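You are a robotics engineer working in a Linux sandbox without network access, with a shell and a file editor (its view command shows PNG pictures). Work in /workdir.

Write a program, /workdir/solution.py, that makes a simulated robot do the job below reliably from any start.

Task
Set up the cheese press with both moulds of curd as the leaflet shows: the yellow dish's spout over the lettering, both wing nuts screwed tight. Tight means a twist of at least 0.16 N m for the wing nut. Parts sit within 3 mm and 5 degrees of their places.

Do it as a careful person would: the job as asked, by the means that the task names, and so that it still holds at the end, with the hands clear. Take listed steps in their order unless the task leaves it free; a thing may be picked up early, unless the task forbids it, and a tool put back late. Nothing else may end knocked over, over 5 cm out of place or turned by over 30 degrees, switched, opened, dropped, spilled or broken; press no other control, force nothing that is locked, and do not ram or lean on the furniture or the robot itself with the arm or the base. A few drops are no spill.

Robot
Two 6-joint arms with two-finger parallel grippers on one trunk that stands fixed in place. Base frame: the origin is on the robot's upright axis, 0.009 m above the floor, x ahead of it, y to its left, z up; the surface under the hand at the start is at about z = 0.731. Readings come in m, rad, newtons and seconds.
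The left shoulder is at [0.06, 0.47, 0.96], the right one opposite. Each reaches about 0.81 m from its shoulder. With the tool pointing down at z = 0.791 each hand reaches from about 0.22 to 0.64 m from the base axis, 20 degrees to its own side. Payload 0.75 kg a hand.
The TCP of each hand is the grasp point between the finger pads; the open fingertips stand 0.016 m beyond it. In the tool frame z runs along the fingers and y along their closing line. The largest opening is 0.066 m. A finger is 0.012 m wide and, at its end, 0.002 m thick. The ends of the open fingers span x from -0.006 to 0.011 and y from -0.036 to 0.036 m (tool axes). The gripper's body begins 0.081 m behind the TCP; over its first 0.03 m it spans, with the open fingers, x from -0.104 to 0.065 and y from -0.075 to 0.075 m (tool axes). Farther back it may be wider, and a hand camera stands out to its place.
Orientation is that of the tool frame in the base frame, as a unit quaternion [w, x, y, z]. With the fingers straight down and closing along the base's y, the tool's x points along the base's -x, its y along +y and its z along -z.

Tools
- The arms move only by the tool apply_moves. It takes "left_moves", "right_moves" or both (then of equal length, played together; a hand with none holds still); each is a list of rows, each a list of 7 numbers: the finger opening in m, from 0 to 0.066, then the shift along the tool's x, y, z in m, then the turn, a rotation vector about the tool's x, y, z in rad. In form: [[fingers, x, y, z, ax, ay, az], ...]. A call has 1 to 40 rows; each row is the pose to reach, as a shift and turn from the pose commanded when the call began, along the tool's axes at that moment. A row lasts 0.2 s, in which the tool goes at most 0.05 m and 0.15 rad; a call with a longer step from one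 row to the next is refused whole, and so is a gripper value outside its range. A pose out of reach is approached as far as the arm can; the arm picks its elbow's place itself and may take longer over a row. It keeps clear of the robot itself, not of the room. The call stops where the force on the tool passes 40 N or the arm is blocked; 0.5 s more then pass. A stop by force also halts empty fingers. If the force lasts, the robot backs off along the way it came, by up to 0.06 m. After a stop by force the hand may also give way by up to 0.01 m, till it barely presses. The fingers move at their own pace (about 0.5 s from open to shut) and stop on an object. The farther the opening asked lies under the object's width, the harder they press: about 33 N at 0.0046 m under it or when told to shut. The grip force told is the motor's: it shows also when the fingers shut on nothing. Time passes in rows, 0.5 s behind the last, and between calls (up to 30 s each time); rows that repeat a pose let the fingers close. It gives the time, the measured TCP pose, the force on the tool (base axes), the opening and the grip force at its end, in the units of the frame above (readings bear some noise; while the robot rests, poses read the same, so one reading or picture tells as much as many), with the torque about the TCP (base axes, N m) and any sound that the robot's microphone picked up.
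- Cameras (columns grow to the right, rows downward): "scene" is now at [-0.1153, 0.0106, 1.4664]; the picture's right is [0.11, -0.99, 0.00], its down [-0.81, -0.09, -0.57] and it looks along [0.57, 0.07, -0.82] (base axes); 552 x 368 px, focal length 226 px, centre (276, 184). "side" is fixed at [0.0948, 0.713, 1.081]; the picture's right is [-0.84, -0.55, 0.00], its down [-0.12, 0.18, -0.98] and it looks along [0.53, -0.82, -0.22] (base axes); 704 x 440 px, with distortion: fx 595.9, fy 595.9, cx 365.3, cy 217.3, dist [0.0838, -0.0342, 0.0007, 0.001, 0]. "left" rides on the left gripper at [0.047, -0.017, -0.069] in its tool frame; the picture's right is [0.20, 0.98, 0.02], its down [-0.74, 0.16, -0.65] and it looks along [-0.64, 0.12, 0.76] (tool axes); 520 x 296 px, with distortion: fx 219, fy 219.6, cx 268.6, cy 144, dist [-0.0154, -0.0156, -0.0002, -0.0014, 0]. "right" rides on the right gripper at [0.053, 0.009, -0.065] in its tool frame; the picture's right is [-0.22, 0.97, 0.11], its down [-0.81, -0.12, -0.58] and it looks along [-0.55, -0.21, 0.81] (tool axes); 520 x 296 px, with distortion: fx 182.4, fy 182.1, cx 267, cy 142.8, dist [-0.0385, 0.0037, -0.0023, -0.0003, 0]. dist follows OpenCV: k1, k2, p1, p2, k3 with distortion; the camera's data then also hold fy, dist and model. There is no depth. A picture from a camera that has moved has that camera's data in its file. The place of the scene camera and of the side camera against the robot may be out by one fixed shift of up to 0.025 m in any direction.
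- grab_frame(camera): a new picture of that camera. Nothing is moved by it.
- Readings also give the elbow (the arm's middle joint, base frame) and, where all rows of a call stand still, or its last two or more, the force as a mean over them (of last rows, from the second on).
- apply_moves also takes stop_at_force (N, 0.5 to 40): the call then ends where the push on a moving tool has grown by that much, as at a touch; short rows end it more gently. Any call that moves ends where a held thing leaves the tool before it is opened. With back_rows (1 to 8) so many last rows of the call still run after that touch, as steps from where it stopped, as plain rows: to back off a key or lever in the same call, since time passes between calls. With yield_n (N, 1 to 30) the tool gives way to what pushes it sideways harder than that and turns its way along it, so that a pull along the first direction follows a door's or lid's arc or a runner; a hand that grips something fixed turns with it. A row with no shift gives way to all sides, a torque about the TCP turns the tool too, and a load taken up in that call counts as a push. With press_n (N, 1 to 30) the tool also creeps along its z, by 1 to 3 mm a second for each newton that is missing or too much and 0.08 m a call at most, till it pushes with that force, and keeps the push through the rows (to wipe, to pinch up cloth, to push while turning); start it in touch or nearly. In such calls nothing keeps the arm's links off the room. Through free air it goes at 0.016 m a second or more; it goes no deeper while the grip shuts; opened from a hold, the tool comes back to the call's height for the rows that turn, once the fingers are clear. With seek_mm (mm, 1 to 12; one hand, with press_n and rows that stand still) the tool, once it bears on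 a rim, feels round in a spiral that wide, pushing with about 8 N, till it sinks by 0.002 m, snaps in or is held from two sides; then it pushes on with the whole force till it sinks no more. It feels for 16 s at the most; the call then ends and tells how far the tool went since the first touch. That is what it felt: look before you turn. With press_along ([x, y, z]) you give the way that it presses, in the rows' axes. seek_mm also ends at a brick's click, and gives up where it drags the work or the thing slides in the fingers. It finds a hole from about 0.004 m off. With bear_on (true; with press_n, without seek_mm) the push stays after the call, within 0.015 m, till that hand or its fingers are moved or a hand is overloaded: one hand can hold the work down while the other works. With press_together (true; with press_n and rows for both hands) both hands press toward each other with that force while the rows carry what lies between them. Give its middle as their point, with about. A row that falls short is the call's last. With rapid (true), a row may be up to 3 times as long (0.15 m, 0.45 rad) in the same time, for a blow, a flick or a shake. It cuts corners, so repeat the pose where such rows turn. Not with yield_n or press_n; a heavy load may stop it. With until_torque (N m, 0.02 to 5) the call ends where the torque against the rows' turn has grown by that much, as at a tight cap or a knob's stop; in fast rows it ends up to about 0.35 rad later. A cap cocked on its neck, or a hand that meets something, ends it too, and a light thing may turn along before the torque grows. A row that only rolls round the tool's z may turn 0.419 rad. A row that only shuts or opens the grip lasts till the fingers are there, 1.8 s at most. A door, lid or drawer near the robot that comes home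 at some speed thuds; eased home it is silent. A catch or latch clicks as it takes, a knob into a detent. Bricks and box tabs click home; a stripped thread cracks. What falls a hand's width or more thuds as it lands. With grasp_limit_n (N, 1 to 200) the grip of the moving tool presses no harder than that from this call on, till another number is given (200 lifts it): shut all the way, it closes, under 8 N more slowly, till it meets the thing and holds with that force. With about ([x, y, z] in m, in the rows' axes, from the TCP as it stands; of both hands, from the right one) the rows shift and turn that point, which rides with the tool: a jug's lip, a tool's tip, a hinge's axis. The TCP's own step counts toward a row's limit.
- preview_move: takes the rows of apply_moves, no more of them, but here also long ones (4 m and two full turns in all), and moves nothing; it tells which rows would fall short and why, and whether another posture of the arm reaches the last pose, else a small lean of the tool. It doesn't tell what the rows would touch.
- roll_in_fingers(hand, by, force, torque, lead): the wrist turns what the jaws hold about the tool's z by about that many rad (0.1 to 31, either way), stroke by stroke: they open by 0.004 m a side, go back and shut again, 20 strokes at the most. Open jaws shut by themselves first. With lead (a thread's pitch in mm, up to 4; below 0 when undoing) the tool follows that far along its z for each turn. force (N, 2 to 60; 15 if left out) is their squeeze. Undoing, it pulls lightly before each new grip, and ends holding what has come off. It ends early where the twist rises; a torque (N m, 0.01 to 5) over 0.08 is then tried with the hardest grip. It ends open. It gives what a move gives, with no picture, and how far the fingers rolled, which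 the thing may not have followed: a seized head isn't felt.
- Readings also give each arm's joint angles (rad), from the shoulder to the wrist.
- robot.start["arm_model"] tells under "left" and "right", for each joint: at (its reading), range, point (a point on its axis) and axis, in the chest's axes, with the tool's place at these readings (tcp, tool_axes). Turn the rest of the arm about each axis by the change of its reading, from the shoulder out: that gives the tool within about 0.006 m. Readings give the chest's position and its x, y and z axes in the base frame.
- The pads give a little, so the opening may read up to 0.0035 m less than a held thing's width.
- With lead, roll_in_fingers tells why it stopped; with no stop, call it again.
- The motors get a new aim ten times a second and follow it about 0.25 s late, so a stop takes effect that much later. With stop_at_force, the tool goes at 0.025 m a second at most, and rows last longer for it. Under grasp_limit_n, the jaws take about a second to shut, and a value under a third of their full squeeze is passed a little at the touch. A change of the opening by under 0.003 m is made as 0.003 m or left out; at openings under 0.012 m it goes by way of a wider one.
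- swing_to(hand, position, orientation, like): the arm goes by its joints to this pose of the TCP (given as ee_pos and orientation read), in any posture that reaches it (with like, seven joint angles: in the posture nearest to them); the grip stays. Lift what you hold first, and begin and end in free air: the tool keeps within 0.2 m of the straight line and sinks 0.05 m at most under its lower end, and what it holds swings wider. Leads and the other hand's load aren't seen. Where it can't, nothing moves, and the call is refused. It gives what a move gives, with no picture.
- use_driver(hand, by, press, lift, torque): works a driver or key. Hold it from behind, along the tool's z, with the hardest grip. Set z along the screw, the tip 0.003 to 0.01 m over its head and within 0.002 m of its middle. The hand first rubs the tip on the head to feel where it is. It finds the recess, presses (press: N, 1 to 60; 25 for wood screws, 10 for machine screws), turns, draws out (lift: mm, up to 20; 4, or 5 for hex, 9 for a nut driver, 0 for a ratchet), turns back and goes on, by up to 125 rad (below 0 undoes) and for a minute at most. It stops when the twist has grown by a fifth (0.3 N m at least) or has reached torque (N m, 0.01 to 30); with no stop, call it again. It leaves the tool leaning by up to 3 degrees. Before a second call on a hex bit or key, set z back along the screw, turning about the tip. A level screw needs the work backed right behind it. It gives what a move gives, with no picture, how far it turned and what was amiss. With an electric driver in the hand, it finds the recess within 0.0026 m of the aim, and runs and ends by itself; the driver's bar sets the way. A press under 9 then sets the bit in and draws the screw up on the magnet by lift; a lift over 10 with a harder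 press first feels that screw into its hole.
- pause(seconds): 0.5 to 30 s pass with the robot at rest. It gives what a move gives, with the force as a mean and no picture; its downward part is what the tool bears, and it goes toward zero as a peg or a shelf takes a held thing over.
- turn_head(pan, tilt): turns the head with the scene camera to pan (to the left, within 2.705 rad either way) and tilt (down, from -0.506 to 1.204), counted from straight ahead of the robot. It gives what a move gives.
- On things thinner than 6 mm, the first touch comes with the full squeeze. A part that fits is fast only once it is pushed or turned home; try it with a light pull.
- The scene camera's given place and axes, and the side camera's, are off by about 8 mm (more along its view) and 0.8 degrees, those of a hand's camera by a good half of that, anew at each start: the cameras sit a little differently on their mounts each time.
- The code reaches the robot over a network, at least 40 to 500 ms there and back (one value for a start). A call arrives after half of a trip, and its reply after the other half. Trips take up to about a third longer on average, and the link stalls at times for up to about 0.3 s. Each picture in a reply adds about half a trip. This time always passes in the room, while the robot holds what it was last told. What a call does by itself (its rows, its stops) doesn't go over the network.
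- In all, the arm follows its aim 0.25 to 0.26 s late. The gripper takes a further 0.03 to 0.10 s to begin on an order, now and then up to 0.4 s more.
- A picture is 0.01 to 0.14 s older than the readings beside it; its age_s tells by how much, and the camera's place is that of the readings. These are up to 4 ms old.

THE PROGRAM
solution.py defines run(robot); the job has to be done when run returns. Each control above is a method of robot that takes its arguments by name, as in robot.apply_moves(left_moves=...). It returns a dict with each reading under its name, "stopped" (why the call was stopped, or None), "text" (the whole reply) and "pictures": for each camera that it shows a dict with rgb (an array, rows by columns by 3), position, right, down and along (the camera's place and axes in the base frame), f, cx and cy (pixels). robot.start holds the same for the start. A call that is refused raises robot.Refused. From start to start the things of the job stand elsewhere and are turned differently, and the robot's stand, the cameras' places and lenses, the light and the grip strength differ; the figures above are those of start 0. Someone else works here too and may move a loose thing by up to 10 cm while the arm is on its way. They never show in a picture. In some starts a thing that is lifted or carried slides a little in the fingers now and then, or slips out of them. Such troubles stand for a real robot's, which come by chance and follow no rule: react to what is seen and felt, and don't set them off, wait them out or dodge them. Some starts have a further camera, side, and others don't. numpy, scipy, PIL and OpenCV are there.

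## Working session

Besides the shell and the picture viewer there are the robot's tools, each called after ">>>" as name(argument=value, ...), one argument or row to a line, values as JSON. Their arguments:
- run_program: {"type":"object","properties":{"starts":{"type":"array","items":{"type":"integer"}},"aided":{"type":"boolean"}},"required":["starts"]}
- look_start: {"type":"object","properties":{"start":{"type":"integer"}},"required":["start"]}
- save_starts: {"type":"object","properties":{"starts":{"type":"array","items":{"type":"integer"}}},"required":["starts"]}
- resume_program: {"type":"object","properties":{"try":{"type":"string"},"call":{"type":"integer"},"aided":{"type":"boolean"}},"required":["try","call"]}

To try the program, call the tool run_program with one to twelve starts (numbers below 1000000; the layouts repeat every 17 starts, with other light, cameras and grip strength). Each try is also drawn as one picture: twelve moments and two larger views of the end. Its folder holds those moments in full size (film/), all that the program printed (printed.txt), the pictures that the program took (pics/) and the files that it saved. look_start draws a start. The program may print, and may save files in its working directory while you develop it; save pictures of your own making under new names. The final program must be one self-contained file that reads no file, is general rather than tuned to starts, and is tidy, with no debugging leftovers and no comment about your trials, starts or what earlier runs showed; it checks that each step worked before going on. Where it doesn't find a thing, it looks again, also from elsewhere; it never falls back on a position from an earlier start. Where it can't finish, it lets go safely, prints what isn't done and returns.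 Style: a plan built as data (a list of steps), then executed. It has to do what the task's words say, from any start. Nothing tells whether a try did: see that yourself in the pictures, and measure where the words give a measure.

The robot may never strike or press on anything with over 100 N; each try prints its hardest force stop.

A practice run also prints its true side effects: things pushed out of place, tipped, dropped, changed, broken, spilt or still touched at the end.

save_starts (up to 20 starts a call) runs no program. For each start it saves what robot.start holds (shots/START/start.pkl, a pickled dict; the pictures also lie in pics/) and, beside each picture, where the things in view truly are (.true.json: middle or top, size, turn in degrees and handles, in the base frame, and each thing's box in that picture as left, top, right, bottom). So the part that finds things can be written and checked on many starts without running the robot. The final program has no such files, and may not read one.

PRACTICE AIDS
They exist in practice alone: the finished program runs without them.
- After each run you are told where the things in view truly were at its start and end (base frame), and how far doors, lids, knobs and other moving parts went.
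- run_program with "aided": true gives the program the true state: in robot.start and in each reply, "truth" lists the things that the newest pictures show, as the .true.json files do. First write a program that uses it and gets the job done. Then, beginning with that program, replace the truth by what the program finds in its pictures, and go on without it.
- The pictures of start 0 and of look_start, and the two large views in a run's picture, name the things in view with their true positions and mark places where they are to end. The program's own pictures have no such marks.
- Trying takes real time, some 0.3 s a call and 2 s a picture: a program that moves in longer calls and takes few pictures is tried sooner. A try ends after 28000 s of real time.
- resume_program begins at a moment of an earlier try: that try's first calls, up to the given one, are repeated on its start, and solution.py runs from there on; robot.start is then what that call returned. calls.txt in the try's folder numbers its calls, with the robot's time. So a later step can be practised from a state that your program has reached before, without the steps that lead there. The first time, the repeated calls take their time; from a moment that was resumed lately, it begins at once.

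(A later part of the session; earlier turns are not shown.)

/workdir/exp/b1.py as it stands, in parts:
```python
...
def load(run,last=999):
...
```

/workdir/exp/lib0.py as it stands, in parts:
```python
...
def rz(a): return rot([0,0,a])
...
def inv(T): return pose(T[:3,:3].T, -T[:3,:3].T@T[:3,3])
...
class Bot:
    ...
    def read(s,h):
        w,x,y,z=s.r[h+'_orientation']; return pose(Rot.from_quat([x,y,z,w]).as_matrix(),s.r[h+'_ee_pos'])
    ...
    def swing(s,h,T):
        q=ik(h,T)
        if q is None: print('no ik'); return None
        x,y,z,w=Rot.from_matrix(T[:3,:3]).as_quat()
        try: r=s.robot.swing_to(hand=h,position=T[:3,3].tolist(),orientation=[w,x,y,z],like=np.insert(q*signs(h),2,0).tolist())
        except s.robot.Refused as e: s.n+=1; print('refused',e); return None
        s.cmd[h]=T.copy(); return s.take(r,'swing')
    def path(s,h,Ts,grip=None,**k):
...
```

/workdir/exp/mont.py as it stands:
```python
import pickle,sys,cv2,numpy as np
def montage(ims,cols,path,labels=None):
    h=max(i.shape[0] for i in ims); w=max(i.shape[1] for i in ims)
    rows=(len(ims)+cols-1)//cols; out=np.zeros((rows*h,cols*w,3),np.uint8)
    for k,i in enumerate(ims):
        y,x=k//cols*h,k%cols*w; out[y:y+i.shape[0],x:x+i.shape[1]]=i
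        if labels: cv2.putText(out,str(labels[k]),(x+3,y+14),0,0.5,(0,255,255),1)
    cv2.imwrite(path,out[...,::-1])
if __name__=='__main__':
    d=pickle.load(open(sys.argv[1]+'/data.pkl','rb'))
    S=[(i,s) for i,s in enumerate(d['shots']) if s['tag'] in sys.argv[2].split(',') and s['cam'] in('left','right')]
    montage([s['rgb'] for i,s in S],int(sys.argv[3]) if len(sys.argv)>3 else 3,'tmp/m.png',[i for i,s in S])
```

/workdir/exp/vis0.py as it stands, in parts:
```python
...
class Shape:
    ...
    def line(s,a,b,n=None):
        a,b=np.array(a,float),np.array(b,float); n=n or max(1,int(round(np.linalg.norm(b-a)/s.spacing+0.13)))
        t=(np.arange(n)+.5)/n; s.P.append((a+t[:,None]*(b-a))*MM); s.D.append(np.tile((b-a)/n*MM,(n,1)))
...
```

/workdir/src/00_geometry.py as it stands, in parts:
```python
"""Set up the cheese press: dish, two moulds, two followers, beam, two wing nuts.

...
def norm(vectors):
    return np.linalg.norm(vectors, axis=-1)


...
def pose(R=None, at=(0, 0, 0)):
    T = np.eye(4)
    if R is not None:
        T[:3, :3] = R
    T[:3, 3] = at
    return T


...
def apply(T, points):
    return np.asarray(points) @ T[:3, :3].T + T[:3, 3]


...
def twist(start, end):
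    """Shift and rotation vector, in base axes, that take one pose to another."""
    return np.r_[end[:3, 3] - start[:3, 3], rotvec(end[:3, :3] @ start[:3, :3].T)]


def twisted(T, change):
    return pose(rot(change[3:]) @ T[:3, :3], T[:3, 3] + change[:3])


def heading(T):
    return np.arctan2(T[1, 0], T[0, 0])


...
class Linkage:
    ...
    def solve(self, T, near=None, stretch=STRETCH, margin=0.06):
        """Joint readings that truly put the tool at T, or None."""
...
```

```bash
cd /workdir; cat > src/10_shapes.py <<'E'
# -------------------------------------------------------------------- shapes

class Shape:
    """A part at full size: solids that hide and collide, and edges that show in pictures.

    The builder methods take millimetres.
    """

    def __init__(self, spacing):
        self.spacing = spacing
        self.points, self.tangents = np.zeros((0, 3)), np.zeros((0, 3))
        self.flanks = np.zeros((0, 6))
        self.solids = []

    def add_edge(self, points, tangents):
        self.points = np.vstack([self.points, points * MM])
        self.tangents = np.vstack([self.tangents, tangents * MM])

    def steps(self, length, least=1):
        count = max(least, round(length / self.spacing))
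        return (np.arange(count) + 0.5) / count

    def lines(self, *corners):
        corners = np.array(corners, float)
        for start, end in zip(corners, corners[1:]):
            t = self.steps(norm(end - start))[:, None]
            self.add_edge(start + t * (end - start), np.ones_like(t) * (end - start) / len(t))
        return self

    def frame(self, x, y, z):
        return self.lines((-x, -y, z), (x, -y, z), (x, y, z), (-x, y, z), (-x, -y, z))

    def circle(self, x, z, radius):
        a = 2 * np.pi * self.steps(2 * np.pi * radius, 12)
        self.add_edge(np.c_[x + radius * np.cos(a), radius * np.sin(a), z + 0 * a],
                      np.c_[-np.sin(a), np.cos(a), 0 * a] * 2 * np.pi * radius / len(a))
        return self

    def flank(self, x, low, high, radius, top_radius=None):
        """The two outlines of an upright cylinder, which depend on where it is seen from."""
        t = self.steps(high - low, 3)
        radii = radius + t * ((top_radius or radius) - radius)
        rows = np.c_[x + 0 * t, 0 * t, low + t * (high - low), radii, (high - low) / len(t) + 0 * t]
        for side in (-1, 1):
            self.flanks = np.vstack([self.flanks, np.c_[rows * MM, side + 0 * t]])
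        return self

    def block(self, low, high, hollow=False, round_=False):
        low, high = np.array(low) * MM, np.array(high) * MM
        self.solids.append(((low + high) / 2, (high - low) / 2, hollow, round_))
        return self

    def rod(self, x, low, high, radius, hollow=False):
        return self.block((x - radius, -radius, low), (x + radius, radius, high), hollow, True)

    def brick(self, x, y, z):
        for corner in ((-x, -y), (x, -y), (x, y), (-x, y)):
            self.lines((*corner, 0), (*corner, z))
        return self.block((-x, -y, 0), (x, y, z)).frame(x, y, 0).frame(x, y, z)

    def edges(self, eye):
        centre, radius, step, side = self.flanks[:, :3], *self.flanks[:, 3:].T
        toward = eye[:2] - centre[:, :2]
        outside = norm(toward) > radius
        a = (np.arctan2(toward[:, 1], toward[:, 0])
             + side * np.arccos(radius / np.maximum(norm(toward), radius)))
        points = centre + radius[:, None] * np.c_[np.cos(a), np.sin(a), 0 * a]
        return (np.vstack([self.points, points]),
                np.vstack([self.tangents, np.outer(step * outside, UP)]))

    def thickness(self, eye, points):
        """Length of solid on each line of sight."""
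        rays = points - eye + 1e-12
        flat = (rays[:, :2] ** 2).sum(1)
        total = np.zeros(len(points))
        for centre, half, hollow, round_ in self.solids:
            origin = eye - centre
            ends = (-half - origin) / rays, (half - origin) / rays
            enter, leave = np.minimum(*ends).max(1), np.maximum(*ends).min(1)
            if round_:
                middle = -rays[:, :2] @ origin[:2] / flat
                chord = middle ** 2 - (origin[:2] @ origin[:2] - half[0] ** 2) / flat
                chord = np.sqrt(np.maximum(chord, 0))
                enter, leave = np.maximum(enter, middle - chord), np.minimum(leave, middle + chord)
            inside = np.maximum(np.minimum(leave, 1) - np.maximum(enter, 0), 0)
            total += -inside if hollow else inside
        return total * norm(rays)

    def distance(self, points):
        """Signed distance of points from the solid."""
        total = np.full(len(points), np.inf)
        for centre, half, hollow, round_ in self.solids:
            gaps = np.abs(points - centre) - half
            if round_:
                gaps = np.c_[norm(points[:, :2] - centre[:2]) - half[0], gaps[:, 2]]
            if hollow:
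                gaps[:, -1] = centre[2] - half[2] - points[:, 2]
            distance = norm(np.maximum(gaps, 0)) + np.minimum(gaps.max(1), 0)
            total = np.maximum(total, -distance) if hollow else np.minimum(total, distance)
        return total


BOARD = (450, 149.6, 12)
DECK, STUD_X, STUD_TOP = 32, 108, 173
DISH_FLOOR, RING_X = 3, 42.6
CURD_TOP, MOULD_TOP, FOLLOWER_TOP, BEAM_TOP, HUB_TOP = 48, 69.6, 49.4, 19.6, 10.6


def base_shape():
    shape = Shape(6).brick(129.5, 64.6, DECK).frame(88.3, 46.1, DECK + 1)
    for x in (-STUD_X, STUD_X):
        shape.rod(x, DECK, STUD_TOP, 3.8).flank(x, DECK + 8, STUD_TOP, 3.8).circle(x, STUD_TOP, 3.8)
    return shape


def dish_shape():
    shape = Shape(5).brick(85, 42.5, 23).block((-82, -39.5, DISH_FLOOR), (82, 39.5, 23), True)
    shape.frame(82, 39.5, 23).block((-11, -72, 4), (11, -42.5, 16))
    for side in (-1, 1):
        shape.circle(side * RING_X, DISH_FLOOR + 1, 32.2)
        shape.lines((side * 11, -72, 16), (side * 11, -42.5, 16))
    return shape.lines((-11, -72, 6), (11, -72, 6))


def mould_shape():
    shape = Shape(5).rod(0, 0, MOULD_TOP, 29).rod(0, CURD_TOP, MOULD_TOP, 27, True)
    shape.circle(0, 0, 29).flank(0, 0, MOULD_TOP - 3, 29).circle(0, CURD_TOP, 26.8)
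    return shape.circle(0, MOULD_TOP - 0.6, 29.7).circle(0, MOULD_TOP, 27.2)


def follower_shape():
    shape = Shape(4).rod(0, 0, 11.7, 25.8).rod(0, 11.7, FOLLOWER_TOP, 12.5)
    shape.circle(0, 0, 25.8).circle(0, 11.7, 25.8).flank(0, 0, 11.7, 25.8).circle(0, 11.7, 12.5)
    return shape.circle(0, FOLLOWER_TOP, 12.5).flank(0, 11.7, FOLLOWER_TOP, 12.5)


def beam_shape():
    shape = Shape(4).brick(128, 15.9, BEAM_TOP)
    for x in (-STUD_X, STUD_X):
        shape.rod(x, 0, BEAM_TOP, 4.8, True).circle(x, BEAM_TOP, 4.8)
    return shape


def nut_shape():
    shape = Shape(2.5).rod(0, 0, 4, 9.8).rod(0, 4, HUB_TOP, 8.8).rod(0, 0, HUB_TOP, 4.1, True)
    shape.circle(0, 0, 10.4).circle(0, HUB_TOP, 8.8).circle(0, HUB_TOP, 4.1)
    wing = ((10.5, 1), (25, 11), (26, 18), (23.5, 23.5), (17.5, 23.5), (8, 11))
    for side in (-1, 1):
        for x, z in ((12, 9), (16.5, 13), (21, 18)):
            shape.block((side * x - 4, -1.8, z - 5), (side * x + 4, 1.8, z + 5))
        for y in (-1.8, 1.8):
            shape.lines(*[(side * x, y, z) for x, z in wing])
    return shape.flank(0, 0, HUB_TOP, 10.4, 8.8)


SHAPES = {
    "board": Shape(10).block(-np.array(BOARD), (*BOARD[:2], 0)).frame(*BOARD[:2], 0),
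    "base": base_shape(), "dish": dish_shape(), "mould": mould_shape(),
    "follower": follower_shape(), "beam": beam_shape(), "nut": nut_shape(),
    "finger": Shape(3).lines((8.2, 2.4, 16), (15.5, 18, -20))
                      .lines((8.2, 0, 16), (-1.4, 0, 16), (-21.4, 5.4, -40)),
}

# Cross-sections of one finger in tool axes: z, least x, greatest x, inner y, outer y.
FINGER = MM * np.array([
    (16, -1.5, 8.2, 0, 2.4), (-20, -14.3, 16, 3.5, 18), (-30, -18, 18.5, 4.5, 22.5),
    (-42, -22, 25, 5.6, 27), (-50, -25, 28, 6.4, 28), (-58, -26, 27, 7, 28),
    (-66, -20, 19, 8, 30), (-82, -20, 19, 8, 36)])


class Gauge:
    """The size of this press against the shapes, common to all of its parts."""

    size = 1

    def __init__(self, scale):
        self.scale = scale

    def nudge(self, change):
        self.scale += change[0]


class Body:
    """Something whose pose is estimated."""

    size = 6

    def __init__(self, T):
        self.T = T

    @property
    def at(self):
        return self.T[:3, 3]

    def nudge(self, change):
        self.T = twisted(self.T, change)


class Part(Body):
    def __init__(self, kind, T, gauge):
        super().__init__(T)
        self.kind, self.shape, self.gauge = kind, SHAPES[kind], gauge

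    def local(self, points):
        return apply(inv(self.T), points) / self.gauge.scale

    def world(self, points):
        return apply(self.T, np.asarray(points) * self.gauge.scale)

    def spot(self, x, y, z):
        """The point at these millimetres of the shape."""
        return self.world(np.array([x, y, z]) * MM)


E
cat > src/20_vision.py <<'E'
# -------------------------------------------------------------------- vision

SHADE = 0.88    # share of a pure change of brightness that is put down to shadow
COARSE = (10, 7, 5, 3.5, 2.5, 1.5, 1)
MEDIUM = (4, 2.8, 2, 1.4, 1, 0.7)
FINE = (2, 1.4, 1, 0.7, 0.6)


def camera_pose(picture):
    axes = np.array([picture["right"], picture["down"], picture["along"]]).T
    return pose(Rotation.from_matrix(axes).as_matrix(), picture["position"])


def edge_field(image):
    """Per pixel the doubled direction of the colour edge; its length nears 1 on a clear edge."""
    image = cv2.GaussianBlur(image, (0, 0), 0.7)
    mean = cv2.blur(image, (5, 5)) + 6
    level = norm(mean)
    dx, dy = (cv2.Scharr(image, -1, *order) / 32 for order in ((1, 0), (0, 1)))
    lx, ly = (dx * mean).sum(2) / level, (dy * mean).sum(2) / level
    xx, yy = (dx * dx).sum(2) - SHADE * lx * lx, (dy * dy).sum(2) - SHADE * ly * ly
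    xy = (dx * dy).sum(2) - SHADE * lx * ly
    return np.dstack([xx - yy, 2 * xy]) / (xx + yy + (1.0 + 0.007 * level) ** 2)[..., None]


def doubled(tangents):
    """What edge_field gives for edges with these unit tangents."""
    x, y = tangents[..., 0], tangents[..., 1]
    return np.stack([y * y - x * x, -2 * x * y], -1)


class View(Body):
    """An undistorted picture with its camera's pose."""

    def __init__(self, picture):
        super().__init__(camera_pose(picture))
        self.f = picture["f"]
        self.centre = np.array([picture["cx"], picture["cy"]]) - 0.5
        self.image = np.asarray(picture["rgb"], np.float32)
        self.clear = np.zeros(self.image.shape[:2], np.uint8)
        self.clear[2:-2, 2:-2] = 1
        if picture.get("dist") is not None:
            ideal = np.array([[self.f, 0, self.centre[0]], [0, self.f, self.centre[1]], [0, 0, 1]])
            real = ideal.copy()
            real[1, 1] = picture.get("fy", self.f)
            maps = cv2.initUndistortRectifyMap(real, np.array(picture["dist"], float), None, ideal,
                                               self.clear.shape[::-1], cv2.CV_32FC1)
            self.image = cv2.remap(self.image, *maps, cv2.INTER_CUBIC,
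                                   borderMode=cv2.BORDER_REPLICATE).clip(0, 255)
            self.clear &= cv2.remap(self.clear, *maps, cv2.INTER_NEAREST)
            self.clear[np.gradient(maps[0], axis=1) < 0.45] = 0

    @cached_property
    def field(self):
        return edge_field(self.image)

    def project(self, points):
        local = apply(inv(self.T), points)
        return self.centre + self.f * local[..., :2] / np.maximum(local[..., 2:], 1e-4), local

    def sees(self, pixels):
        limit = np.array(self.clear.shape[::-1]) - 1
        index = np.clip(pixels + 0.5, 0, limit).astype(int)
        return self.clear[index[..., 1], index[..., 0]] > 0

    def sample(self, pixels, layer=None):
        return cv2.remap(self.image if layer is None else layer,
                         pixels.clip(-1e4, 1e4).astype(np.float32), None, cv2.INTER_LINEAR,
                         borderMode=cv2.BORDER_REPLICATE)

    def hide_hull(self, points):
        pixels, local = self.project(points)
        if local[:, 2].min() > 0.003:
            hull = cv2.convexHull(pixels.round().astype(np.int32))
            cv2.fillConvexPoly(self.clear, hull, 0)
            cv2.polylines(self.clear, [hull], True, 0, 5)

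    def hide_balls(self, balls):
        for pixel, local, radius in zip(*self.project(balls[:, :3]), balls[:, 3]):
            if local[2] > 0.05 and np.abs(pixel).max() < 900:
                size = self.f * radius / local[2] + 2
                cv2.circle(self.clear, tuple(pixel.round().astype(int).tolist()), int(size), 0, -1)

    def outline(self, part, blockers=()):
        """The part's edge samples in sight: shape points, pixels, tangents and weights."""
        points, tangents = part.shape.edges(part.local(self.at))
        world = part.world(points)
        pixels, local = self.project(world)
        seen = np.flatnonzero(self.sees(pixels) & (local[:, 2] > 0.02))
        for other in dict.fromkeys([part, *blockers]):
            if len(seen) and other.kind != "board":
                solid = other.shape.thickness(other.local(self.at), other.local(world[seen]))
                seen = seen[solid < 0.8 * MM]
        ahead = self.project(part.world(points[seen] + 0.01 * tangents[seen]))[0] - pixels[seen]
        length = norm(ahead) + 1e-12
        return points[seen], pixels[seen], ahead / length[:, None], np.minimum(25 * length, 1.5)

    def edges_near(self, pixels, tangents, reach):
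        """Normals, and offsets and strengths of the clearest edges along each of them."""
        normals = tangents[:, ::-1] * [-1, 1]
        steps = np.arange(-reach - 2.0, reach + 2.5)
        across = pixels[:, None] + steps[:, None] * normals[:, None]
        profile = sum(self.sample(across + k * tangents[:, None]) for k in (-1.3, 0, 1.3)) / 3
        slope = (profile[:, 2:] - profile[:, :-2]) / 2
        mean = uniform_filter1d(profile, 5, axis=1)[:, 1:-1] + 6
        level = norm(mean)
        change = (slope ** 2).sum(2) - SHADE * ((slope * mean).sum(2) / level) ** 2
        change = np.sqrt(np.maximum(change, 0))
        before, here, after = change[:, :-2], change[:, 1:-1], change[:, 2:]
        peak = (here >= before) & (here > after)
        bow = np.minimum(before - 2 * here + after, -1e-6)
        offsets = steps[2:-2] + np.where(peak, 0.5 * (before - after) / bow, 0)
        strength = peak * here / (1.2 + 0.008 * level[:, 1:-1])
        strength = np.minimum(strength ** 3 / (1 + strength ** 2), 6)
        best = np.argsort(-strength, axis=1)[:, :4]
        return normals, np.take_along_axis(offsets, best, 1), np.take_along_axis(strength, best, 1)


def likeness(views, part, blockers=()):
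    """How well the pictures show the part at its pose: about 0 if absent, over 0.4 if there."""
    total = weight = 0.0
    for view in views:
        _, pixels, tangents, weights = view.outline(part, blockers)
        if len(pixels):
            found = view.sample(pixels[None], view.field)[0]
            total += weights @ (found * doubled(tangents)).sum(1)
            weight += weights.sum()
    return total / (weight + 2)


def spread(shift, turn):
    return np.r_[np.ones(3) * shift, np.ones(3) * turn]


def anchor(body, slack, T=None, axes=None):
    """A tie that keeps a body near a pose, its present one unless given."""
    T = body.T if T is None else T
    scale = np.kron(np.eye(2), np.eye(3) if axes is None else axes.T) / slack[:, None]
    return lambda: (scale @ twist(body.T, T), {body: scale})


def edge_tie(view, part, blockers, blur):
    """A tie that draws the part's outline to the edges found near it in the picture."""
    points, pixels, tangents, weights = view.outline(part, blockers)
    if len(points) < 3:
        return None
    normals, offsets, strengths = view.edges_near(pixels, tangents, np.ceil(2.5 * blur))

    def tie():
        world = part.world(points)
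        now, local = view.project(world)
        misses = offsets - ((now - pixels) * normals).sum(1)[:, None]
        pulls = strengths * np.exp(-0.5 * (misses / blur) ** 2)
        pull = pulls.sum(1) + 1e-9
        trust = np.sqrt(weights * pull / (pull + 0.5)) / (1.5 * blur)
        slope = np.c_[normals, -(normals * local[:, :2]).sum(1) / local[:, 2]]
        slope = slope * (trust * view.f / local[:, 2])[:, None] @ view.T[:3, :3].T
        return trust * (pulls * misses).sum(1) / pull, {
            part: np.c_[slope, np.cross(world - part.at, slope)],
            view: -np.c_[slope, np.cross(world - view.at, slope)],
            part.gauge: (slope * (world - part.at)).sum(1)[:, None] / part.gauge.scale}

    return tie


def adjust(views, parts, ties, blurs, blockers=()):
    """Fit the parts to the pictures, moving only what the ties name.

    A tie gives a weighted miss and its slopes by each unknown. Returns the
    covariance of each unknown.
    """
    spans, size = {}, 0
    for unknown in dict.fromkeys(unknown for tie in ties for unknown in tie()[1]):
        spans[unknown] = np.arange(size, size + unknown.size)
        size += unknown.size
    for blur in blurs:
        seen = [edge_tie(view, part, blockers, blur) for view in views for part in parts]
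        for _ in range(3):
            normal, pull = np.zeros((size, size)), np.zeros(size)
            for tie in filter(None, [*ties, *seen]):
                miss, slopes = tie()
                free = [unknown for unknown in slopes if unknown in spans]
                if free:
                    index = np.concatenate([spans[unknown] for unknown in free])
                    slope = np.hstack([slopes[unknown] for unknown in free])
                    normal[np.ix_(index, index)] += slope.T @ slope
                    pull[index] += slope.T @ miss
            change = np.linalg.solve(normal, pull)
            for unknown, index in spans.items():
                unknown.nudge(change[index])
    covariance = np.linalg.inv(normal)
    return {unknown: covariance[np.ix_(index, index)] for unknown, index in spans.items()}


def sweep(views, shape, scale, floor, levels, area, headings, cell, count):
    """The likeliest upright poses of a shape in an area, as (score, pose), best first.

    The pictures are laid flat on planes at the given levels of the shape, and the
    shape's edges near each level are matched against the edges found there.
    """
    border = int(np.ceil(norm(shape.points[:, :2]).max() * scale / cell)) + 2
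    xs, ys = (np.arange(low - border * cell, high + border * cell, cell) for low, high in area)
    grid = np.dstack(np.meshgrid(xs, ys))
    scores = 0
    for level in levels:
        plane = np.dstack([grid, np.full(grid.shape[:2], floor + level * MM * scale)])
        field, cover = 0, 0.3
        for view in views:
            pixels, local = view.project(plane)
            sharpness = view.f * cell * (view.at[2] - plane[..., 2]) / (local ** 2).sum(2)
            weight = (view.sees(pixels) * (local[..., 2] > 0.02) * sharpness.clip(0, 1))[..., None]
            if weight.any():
                field, cover = field + weight * edge_field(view.sample(pixels)), cover + weight
        field = np.broadcast_to(field / cover, grid.shape).astype(np.float32)
        field = cv2.GaussianBlur(field, (0, 0), 1.0)
        near = np.abs(shape.points[:, 2] - level * MM) < 6 * MM
        near &= norm(shape.tangents[:, :2]) > 0
        points, tangents = shape.points[near] * scale, shape.tangents[near]
        lengths = norm(tangents[:, :2])[:, None]
        layers = []
        for angle in headings:
            template = np.zeros((2 * border + 1, 2 * border + 1, 2), np.float32)
            index = (points @ rz(angle).T / cell + border).round().astype(int)
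            np.add.at(template, (index[:, 1], index[:, 0]),
                      doubled(tangents @ rz(angle).T / lengths) * lengths / lengths.sum())
            layers.append(cv2.matchTemplate(field, template, cv2.TM_CCORR))
        scores = scores + np.array(layers) / len(levels)
    best, which = scores.max(0), scores.argmax(0)
    found = []
    for _ in range(count):
        row, column = np.unravel_index(best.argmax(), best.shape)
        at = (xs[column + border], ys[row + border], floor)
        found.append((best[row, column], pose(rz(headings[which[row, column]]), at)))
        cv2.circle(best, (int(column), int(row)), round(0.016 / cell), -1.0, -1)
    return found


E
cat > exp/dev.py <<'E'
"""offline helpers: load src into this namespace"""
import glob,pickle,time,sys,os
sys.path.insert(0,'/workdir/exp')
from mont import montage
exec(compile(''.join(open(f).read() for f in sorted(glob.glob('/workdir/src/*.py'))),'/workdir/tmp/all.py','exec'))
open('/workdir/tmp/all.py','w').write(''.join(open(f).read() for f in sorted(glob.glob('/workdir/src/*.py'))))
np.set_printoptions(precision=2,suppress=True,linewidth=170,legacy='1.25')
NAMES={'whey dish':'dish','filled curd mould':'mould','wooden follower':'follower','press beam':'beam','wing nut':'nut','cheese press base':'base','press parts board':'board'}
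MID=dict(dish=(0,-14.75,12),mould=(0,0,35),follower=(0,0,25),beam=(0,0,10),nut=(0,0,12),base=(0,0,87),board=(0,0,-2))
def draw(view,parts,z=1,gam=0.8,mask=True):
    im=(255*(view.image/255)**gam).astype(np.uint8)
    if mask: im[view.clear==0]=im[view.clear==0]*0.7+(0,0,70)
    im=cv2.resize(im,None,fx=z,fy=z,interpolation=cv2.INTER_CUBIC)
    for p in parts:
        L,uv,t,w=view.outline(p,parts)
        for u,tt in zip(uv,t):
            a=((u+.5)*z-.5)*16; cv2.line(im,tuple((a-tt*10).astype(int).tolist()),tuple((a+tt*10).astype(int).tolist()),(0,255,255),1,cv2.LINE_AA,4)
    return im
E
cat > exp/d1.py <<'E'
from dev import *
for s in range(17):
    f=f'/workdir/runs/005_start{s}/data.pkl'
    if not os.path.exists(f): continue
    S=pickle.load(open(f,'rb'))['shots']; v=View(S[0]); t0=time.time()
    tr={NAMES[t['name']]:t for x in S for t in x['truth'] if t['name'] in NAMES}
    R=sweep([v],SHAPES['board'],.965,.75,[0],[(.4,.72),(-.35,.35)],np.arange(-110,-69,2)*DEG,.006,3)
    print(s,tr['board']['centre'],tr['board']['yaw'],[(round(a,2),T[:2,3],round(heading(T)/DEG)) for a,T in R],round(time.time()-t0,2))
E
cd exp; python3 d1.py
```

```text
0 [0.598, -0.156, 0.741] -90.0 [(0.51, array([ 0.59, -0.16]), -90), (0.38, array([ 0.58, -0.18]), -90), (0.37, array([ 0.58, -0.15]), -90)] 0.09
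1 [0.52, -0.084, 0.743] -90.0 [(0.43, array([ 0.53, -0.09]), -90), (0.38, array([ 0.53, -0.12]), -90), (0.36, array([ 0.52, -0.1 ]), -90)] 0.08
2 [0.531, -0.214, 0.745] -97.0 [(0.48, array([ 0.53, -0.22]), -96), (0.4, array([ 0.54, -0.2 ]), -96), (0.37, array([ 0.55, -0.06]), -96)] 0.08
4 [0.538, -0.149, 0.749] -95.0 [(0.5, array([ 0.54, -0.15]), -96), (0.41, array([ 0.54, -0.16]), -96), (0.4, array([ 0.54, -0.13]), -96)] 0.08
5 [0.547, -0.098, 0.759] -90.0 [(0.49, array([ 0.56, -0.09]), -90), (0.46, array([ 0.56, -0.11]), -90), (0.42, array([ 0.56, -0.07]), -90)] 0.08
9 [0.536, -0.059, 0.743] -86.0 [(0.48, array([ 0.55, -0.06]), -86), (0.39, array([ 0.54, -0.04]), -86), (0.36, array([ 0.53, -0.06]), -82)] 0.08
10 [0.523, 0.033, 0.751] -83.0 [(0.28, array([0.57, 0.03]), -84), (0.27, array([0.53, 0.06]), -84), (0.27, array([0.56, 0.07]), -82)] 0.08
15 [0.538, 0.001, 0.744] -91.0 [(0.37, array([0.56, 0.02]), -92), (0.37, array([ 0.56, -0.01]), -92), (0.32, array([ 0.54, -0.21]), -94)] 0.08
16 [0.538, -0.071, 0.744] -87.0 [(0.49, array([ 0.56, -0.09]), -86), (0.39, array([ 0.56, -0.07]), -86), (0.39, array([ 0.56, -0.1 ]), -86)] 0.08
```

```bash
cd /workdir && ls && wc -l src/*.py exp/*.py && cat src/00_geometry.py
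```

```text
exp
pics
runs
shots
solution.py
src
start0
tmp
  205 src/00_geometry.py
  214 src/10_shapes.py
  237 src/20_vision.py
   45 exp/b1.py
   27 exp/b2.py
    8 exp/d1.py
   18 exp/dev.py
   34 exp/e1.py
    9 exp/e2.py
   17 exp/e3.py
   41 exp/f1.py
   27 exp/k1.py
   31 exp/k2.py
   76 exp/lib0.py
   12 exp/mont.py
  180 exp/vis0.py
 1181 total
"""Set up the cheese press: dish, two moulds, two followers, beam, two wing nuts.

The robot photographs the table, fits edge models of the parts to the pictures and
calibrates both arms against them. Then it builds the plan as a list of steps and
executes it, looking before each grasp and checking the outcome of each step.
Poses are 4 x 4 matrices in the base frame; lengths are in metres unless marked MM.
"""
from dataclasses import dataclass
from functools import cached_property

import cv2
import numpy as np
from scipy.ndimage import uniform_filter1d
from scipy.spatial.transform import Rotation

MM = 1e-3
DEG = np.pi / 180
UP = np.array([0.0, 0.0, 1.0])


class Setback(Exception):
    """Something did not work out; the step may be tried again."""


# ------------------------------------------------------------------ geometry

def rot(vector):
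    return cv2.Rodrigues(np.array(vector, float))[0]


def rotvec(R):
    return Rotation.from_matrix(R).as_rotvec()


def rx(angle):
    return rot([angle, 0, 0])


def ry(angle):
    return rot([0, angle, 0])


def rz(angle):
    return rot([0, 0, angle])


def norm(vectors):
    return np.linalg.norm(vectors, axis=-1)


def unit(vector):
    return np.asarray(vector, float) / max(norm(vector), 1e-12)


def wrap(angle, period=2 * np.pi):
    return (angle + period / 2) % period - period / 2


def pose(R=None, at=(0, 0, 0)):
    T = np.eye(4)
    if R is not None:
        T[:3, :3] = R
    T[:3, 3] = at
    return T


def inv(T):
    return pose(T[:3, :3].T, -T[:3, :3].T @ T[:3, 3])


def apply(T, points):
    return np.asarray(points) @ T[:3, :3].T + T[:3, 3]


def shifted(T, shift):
    return pose(T[:3, :3], T[:3, 3] + shift)


def turned(T, R, pivot):
    return pose(R, pivot - R @ pivot) @ T


def twist(start, end):
    """Shift and rotation vector, in base axes, that take one pose to another."""
    return np.r_[end[:3, 3] - start[:3, 3], rotvec(end[:3, :3] @ start[:3, :3].T)]


def twisted(T, change):
    return pose(rot(change[3:]) @ T[:3, :3], T[:3, 3] + change[:3])


def heading(T):
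    return np.arctan2(T[1, 0], T[0, 0])


def tilt(T):
    return np.arccos(np.clip(T[2, 2], -1, 1))


def righted(T):
    """The rotation of a pose after the least turn that stands its z upright."""
    return rot(unit(np.cross(T[:3, 2], UP)) * tilt(T)) @ T[:3, :3]


# ---------------------------------------------------------------- kinematics

SIDES = {"left": 1.0, "right": -1.0}
UPPER_ARM = np.array([0.06, 0.0, 0.3])
FOREARM, HAND = 0.3, 0.1998
STRETCH = 0.596
JOINT_LOW = np.array([-3.054, -1.815, 0.035, -3.054, -1.832, -3.054])
JOINT_HIGH = np.array([3.054, 1.221, 3.106, 3.054, 2.199, 3.054])
FINGERS_DOWN = ry(np.pi)
OPEN = 0.066


class Linkage:
    """One arm's kinematics, as its motors read it and as it truly stands.

    The errors are six joint offsets, the shift (3) and tilt (2) of the shoulder,
    and the shift (3) and turn (3) of the fingers against the wrist.
    """

    SPREAD = np.r_[0.03, 0.03, 0.03, 0.06, 0.05, 0.06, [0.004] * 3, [0.005] * 2,
                   [0.001] * 3, [0.006] * 3]
    size = len(SPREAD)

    def __init__(self, side):
        self.shoulder = np.array([0.06, 0.47 * SIDES[side], 0.96])
        self.signs = np.array([-SIDES[side], 1, 1, -SIDES[side], 1, -SIDES[side]])
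        self.errors = np.zeros(self.size)

    def nudge(self, change):
        self.errors = self.errors + change

    def chain(self, q):
        """Joint axes, a point on each of them, and the tool's pose."""
        waist = rz(q[0])
        elbow = self.shoulder + waist @ ry(q[1]) @ UPPER_ARM
        forearm = waist @ ry(q[1] + q[2]) @ rz(q[3])
        wrist = elbow + FOREARM * forearm[:, 2]
        tool = forearm @ ry(q[4]) @ rz(q[5])
        axes = np.array([UP, waist[:, 1], waist[:, 1], forearm[:, 2], forearm[:, 1], tool[:, 2]])
        points = np.array([self.shoulder, self.shoulder, elbow, wrist, wrist, wrist])
        return axes, points, pose(tool, wrist + HAND * tool[:, 2])

    def read_pose(self, q):
        return self.chain(q)[2]

    def seat(self):
        leaning = turned(np.eye(4), rot([*self.errors[9:11], 0]), self.shoulder)
        return shifted(leaning, self.errors[6:9])

    def flange(self):
        return pose(rot(self.errors[14:]), self.errors[11:14])

    def true_pose(self, q, reading=None):
        """The tool's pose; the pose reading, if given, refines the coarser joint readings."""
        T = self.seat() @ self.read_pose(q + self.errors[:6])
        if reading is not None:
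            T = T @ inv(self.read_pose(q)) @ reading
        return T @ self.flange()

    def sensitivity(self, q, point):
        """How a frame that rides on the tool at this point moves with each error."""
        axes, points, tool = self.chain(q + self.errors[:6])

        def turns(axes, pivots):
            return np.c_[np.cross(axes, point - pivots), axes]

        def slides(axes):
            return np.c_[axes, 0 * axes]

        return np.vstack([turns(axes, points), slides(np.eye(3)),
                          turns(np.eye(3)[:2], self.shoulder), slides(tool[:3, :3].T),
                          turns(tool[:3, :3].T, tool[:3, 3])]).T

    def solve(self, T, near=None, stretch=STRETCH, margin=0.06):
        """Joint readings that truly put the tool at T, or None."""
        T = inv(self.seat()) @ T @ inv(self.flange())
        wrist = T[:3, 3] - HAND * T[:3, 2] - self.shoulder
        reach, upper = norm(wrist), norm(UPPER_ARM)
        if not 0.15 < reach < stretch:
            return None
        bend = np.arctan2(UPPER_ARM[0], UPPER_ARM[2])
        elbow = np.arccos((reach ** 2 - upper ** 2 - FOREARM ** 2) / (2 * upper * FOREARM))
        pitch = np.arccos(wrist[2] / reach) - np.arcsin(FOREARM * np.sin(elbow) / reach)
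        waist = np.arctan2(wrist[1], wrist[0])
        M = (rz(waist) @ ry(pitch + elbow)).T @ T[:3, :3]
        q = np.array([waist, pitch - bend, elbow + bend, np.arctan2(M[1, 2], M[0, 2]),
                      np.arccos(np.clip(M[2, 2], -1, 1)), np.arctan2(M[2, 1], -M[2, 0])])
        flipped = q * [1, 1, 1, 1, -1, 1] + [0, 0, 0, np.pi, 0, np.pi]
        roll = 0.0 if near is None else near[3]
        q = min(wrap(np.array([q, flipped]) - self.errors[:6]), key=lambda c: abs(c[3] - roll))
        return q if np.all(q > JOINT_LOW + margin) and np.all(q < JOINT_HIGH - margin) else None

    def bearing(self, point):
        return np.arctan2(point[1] - self.shoulder[1], point[0] - self.shoulder[0])

    def reaching(self, point, lean=0.0, roll=0.0, aside=0.0):
        """Tool pose at a point, leaning outward and aside, and rolled about itself."""
        return pose(rz(self.bearing(point)) @ ry(-lean) @ rx(aside) @ rz(roll) @ FINGERS_DOWN,
                    point)
```

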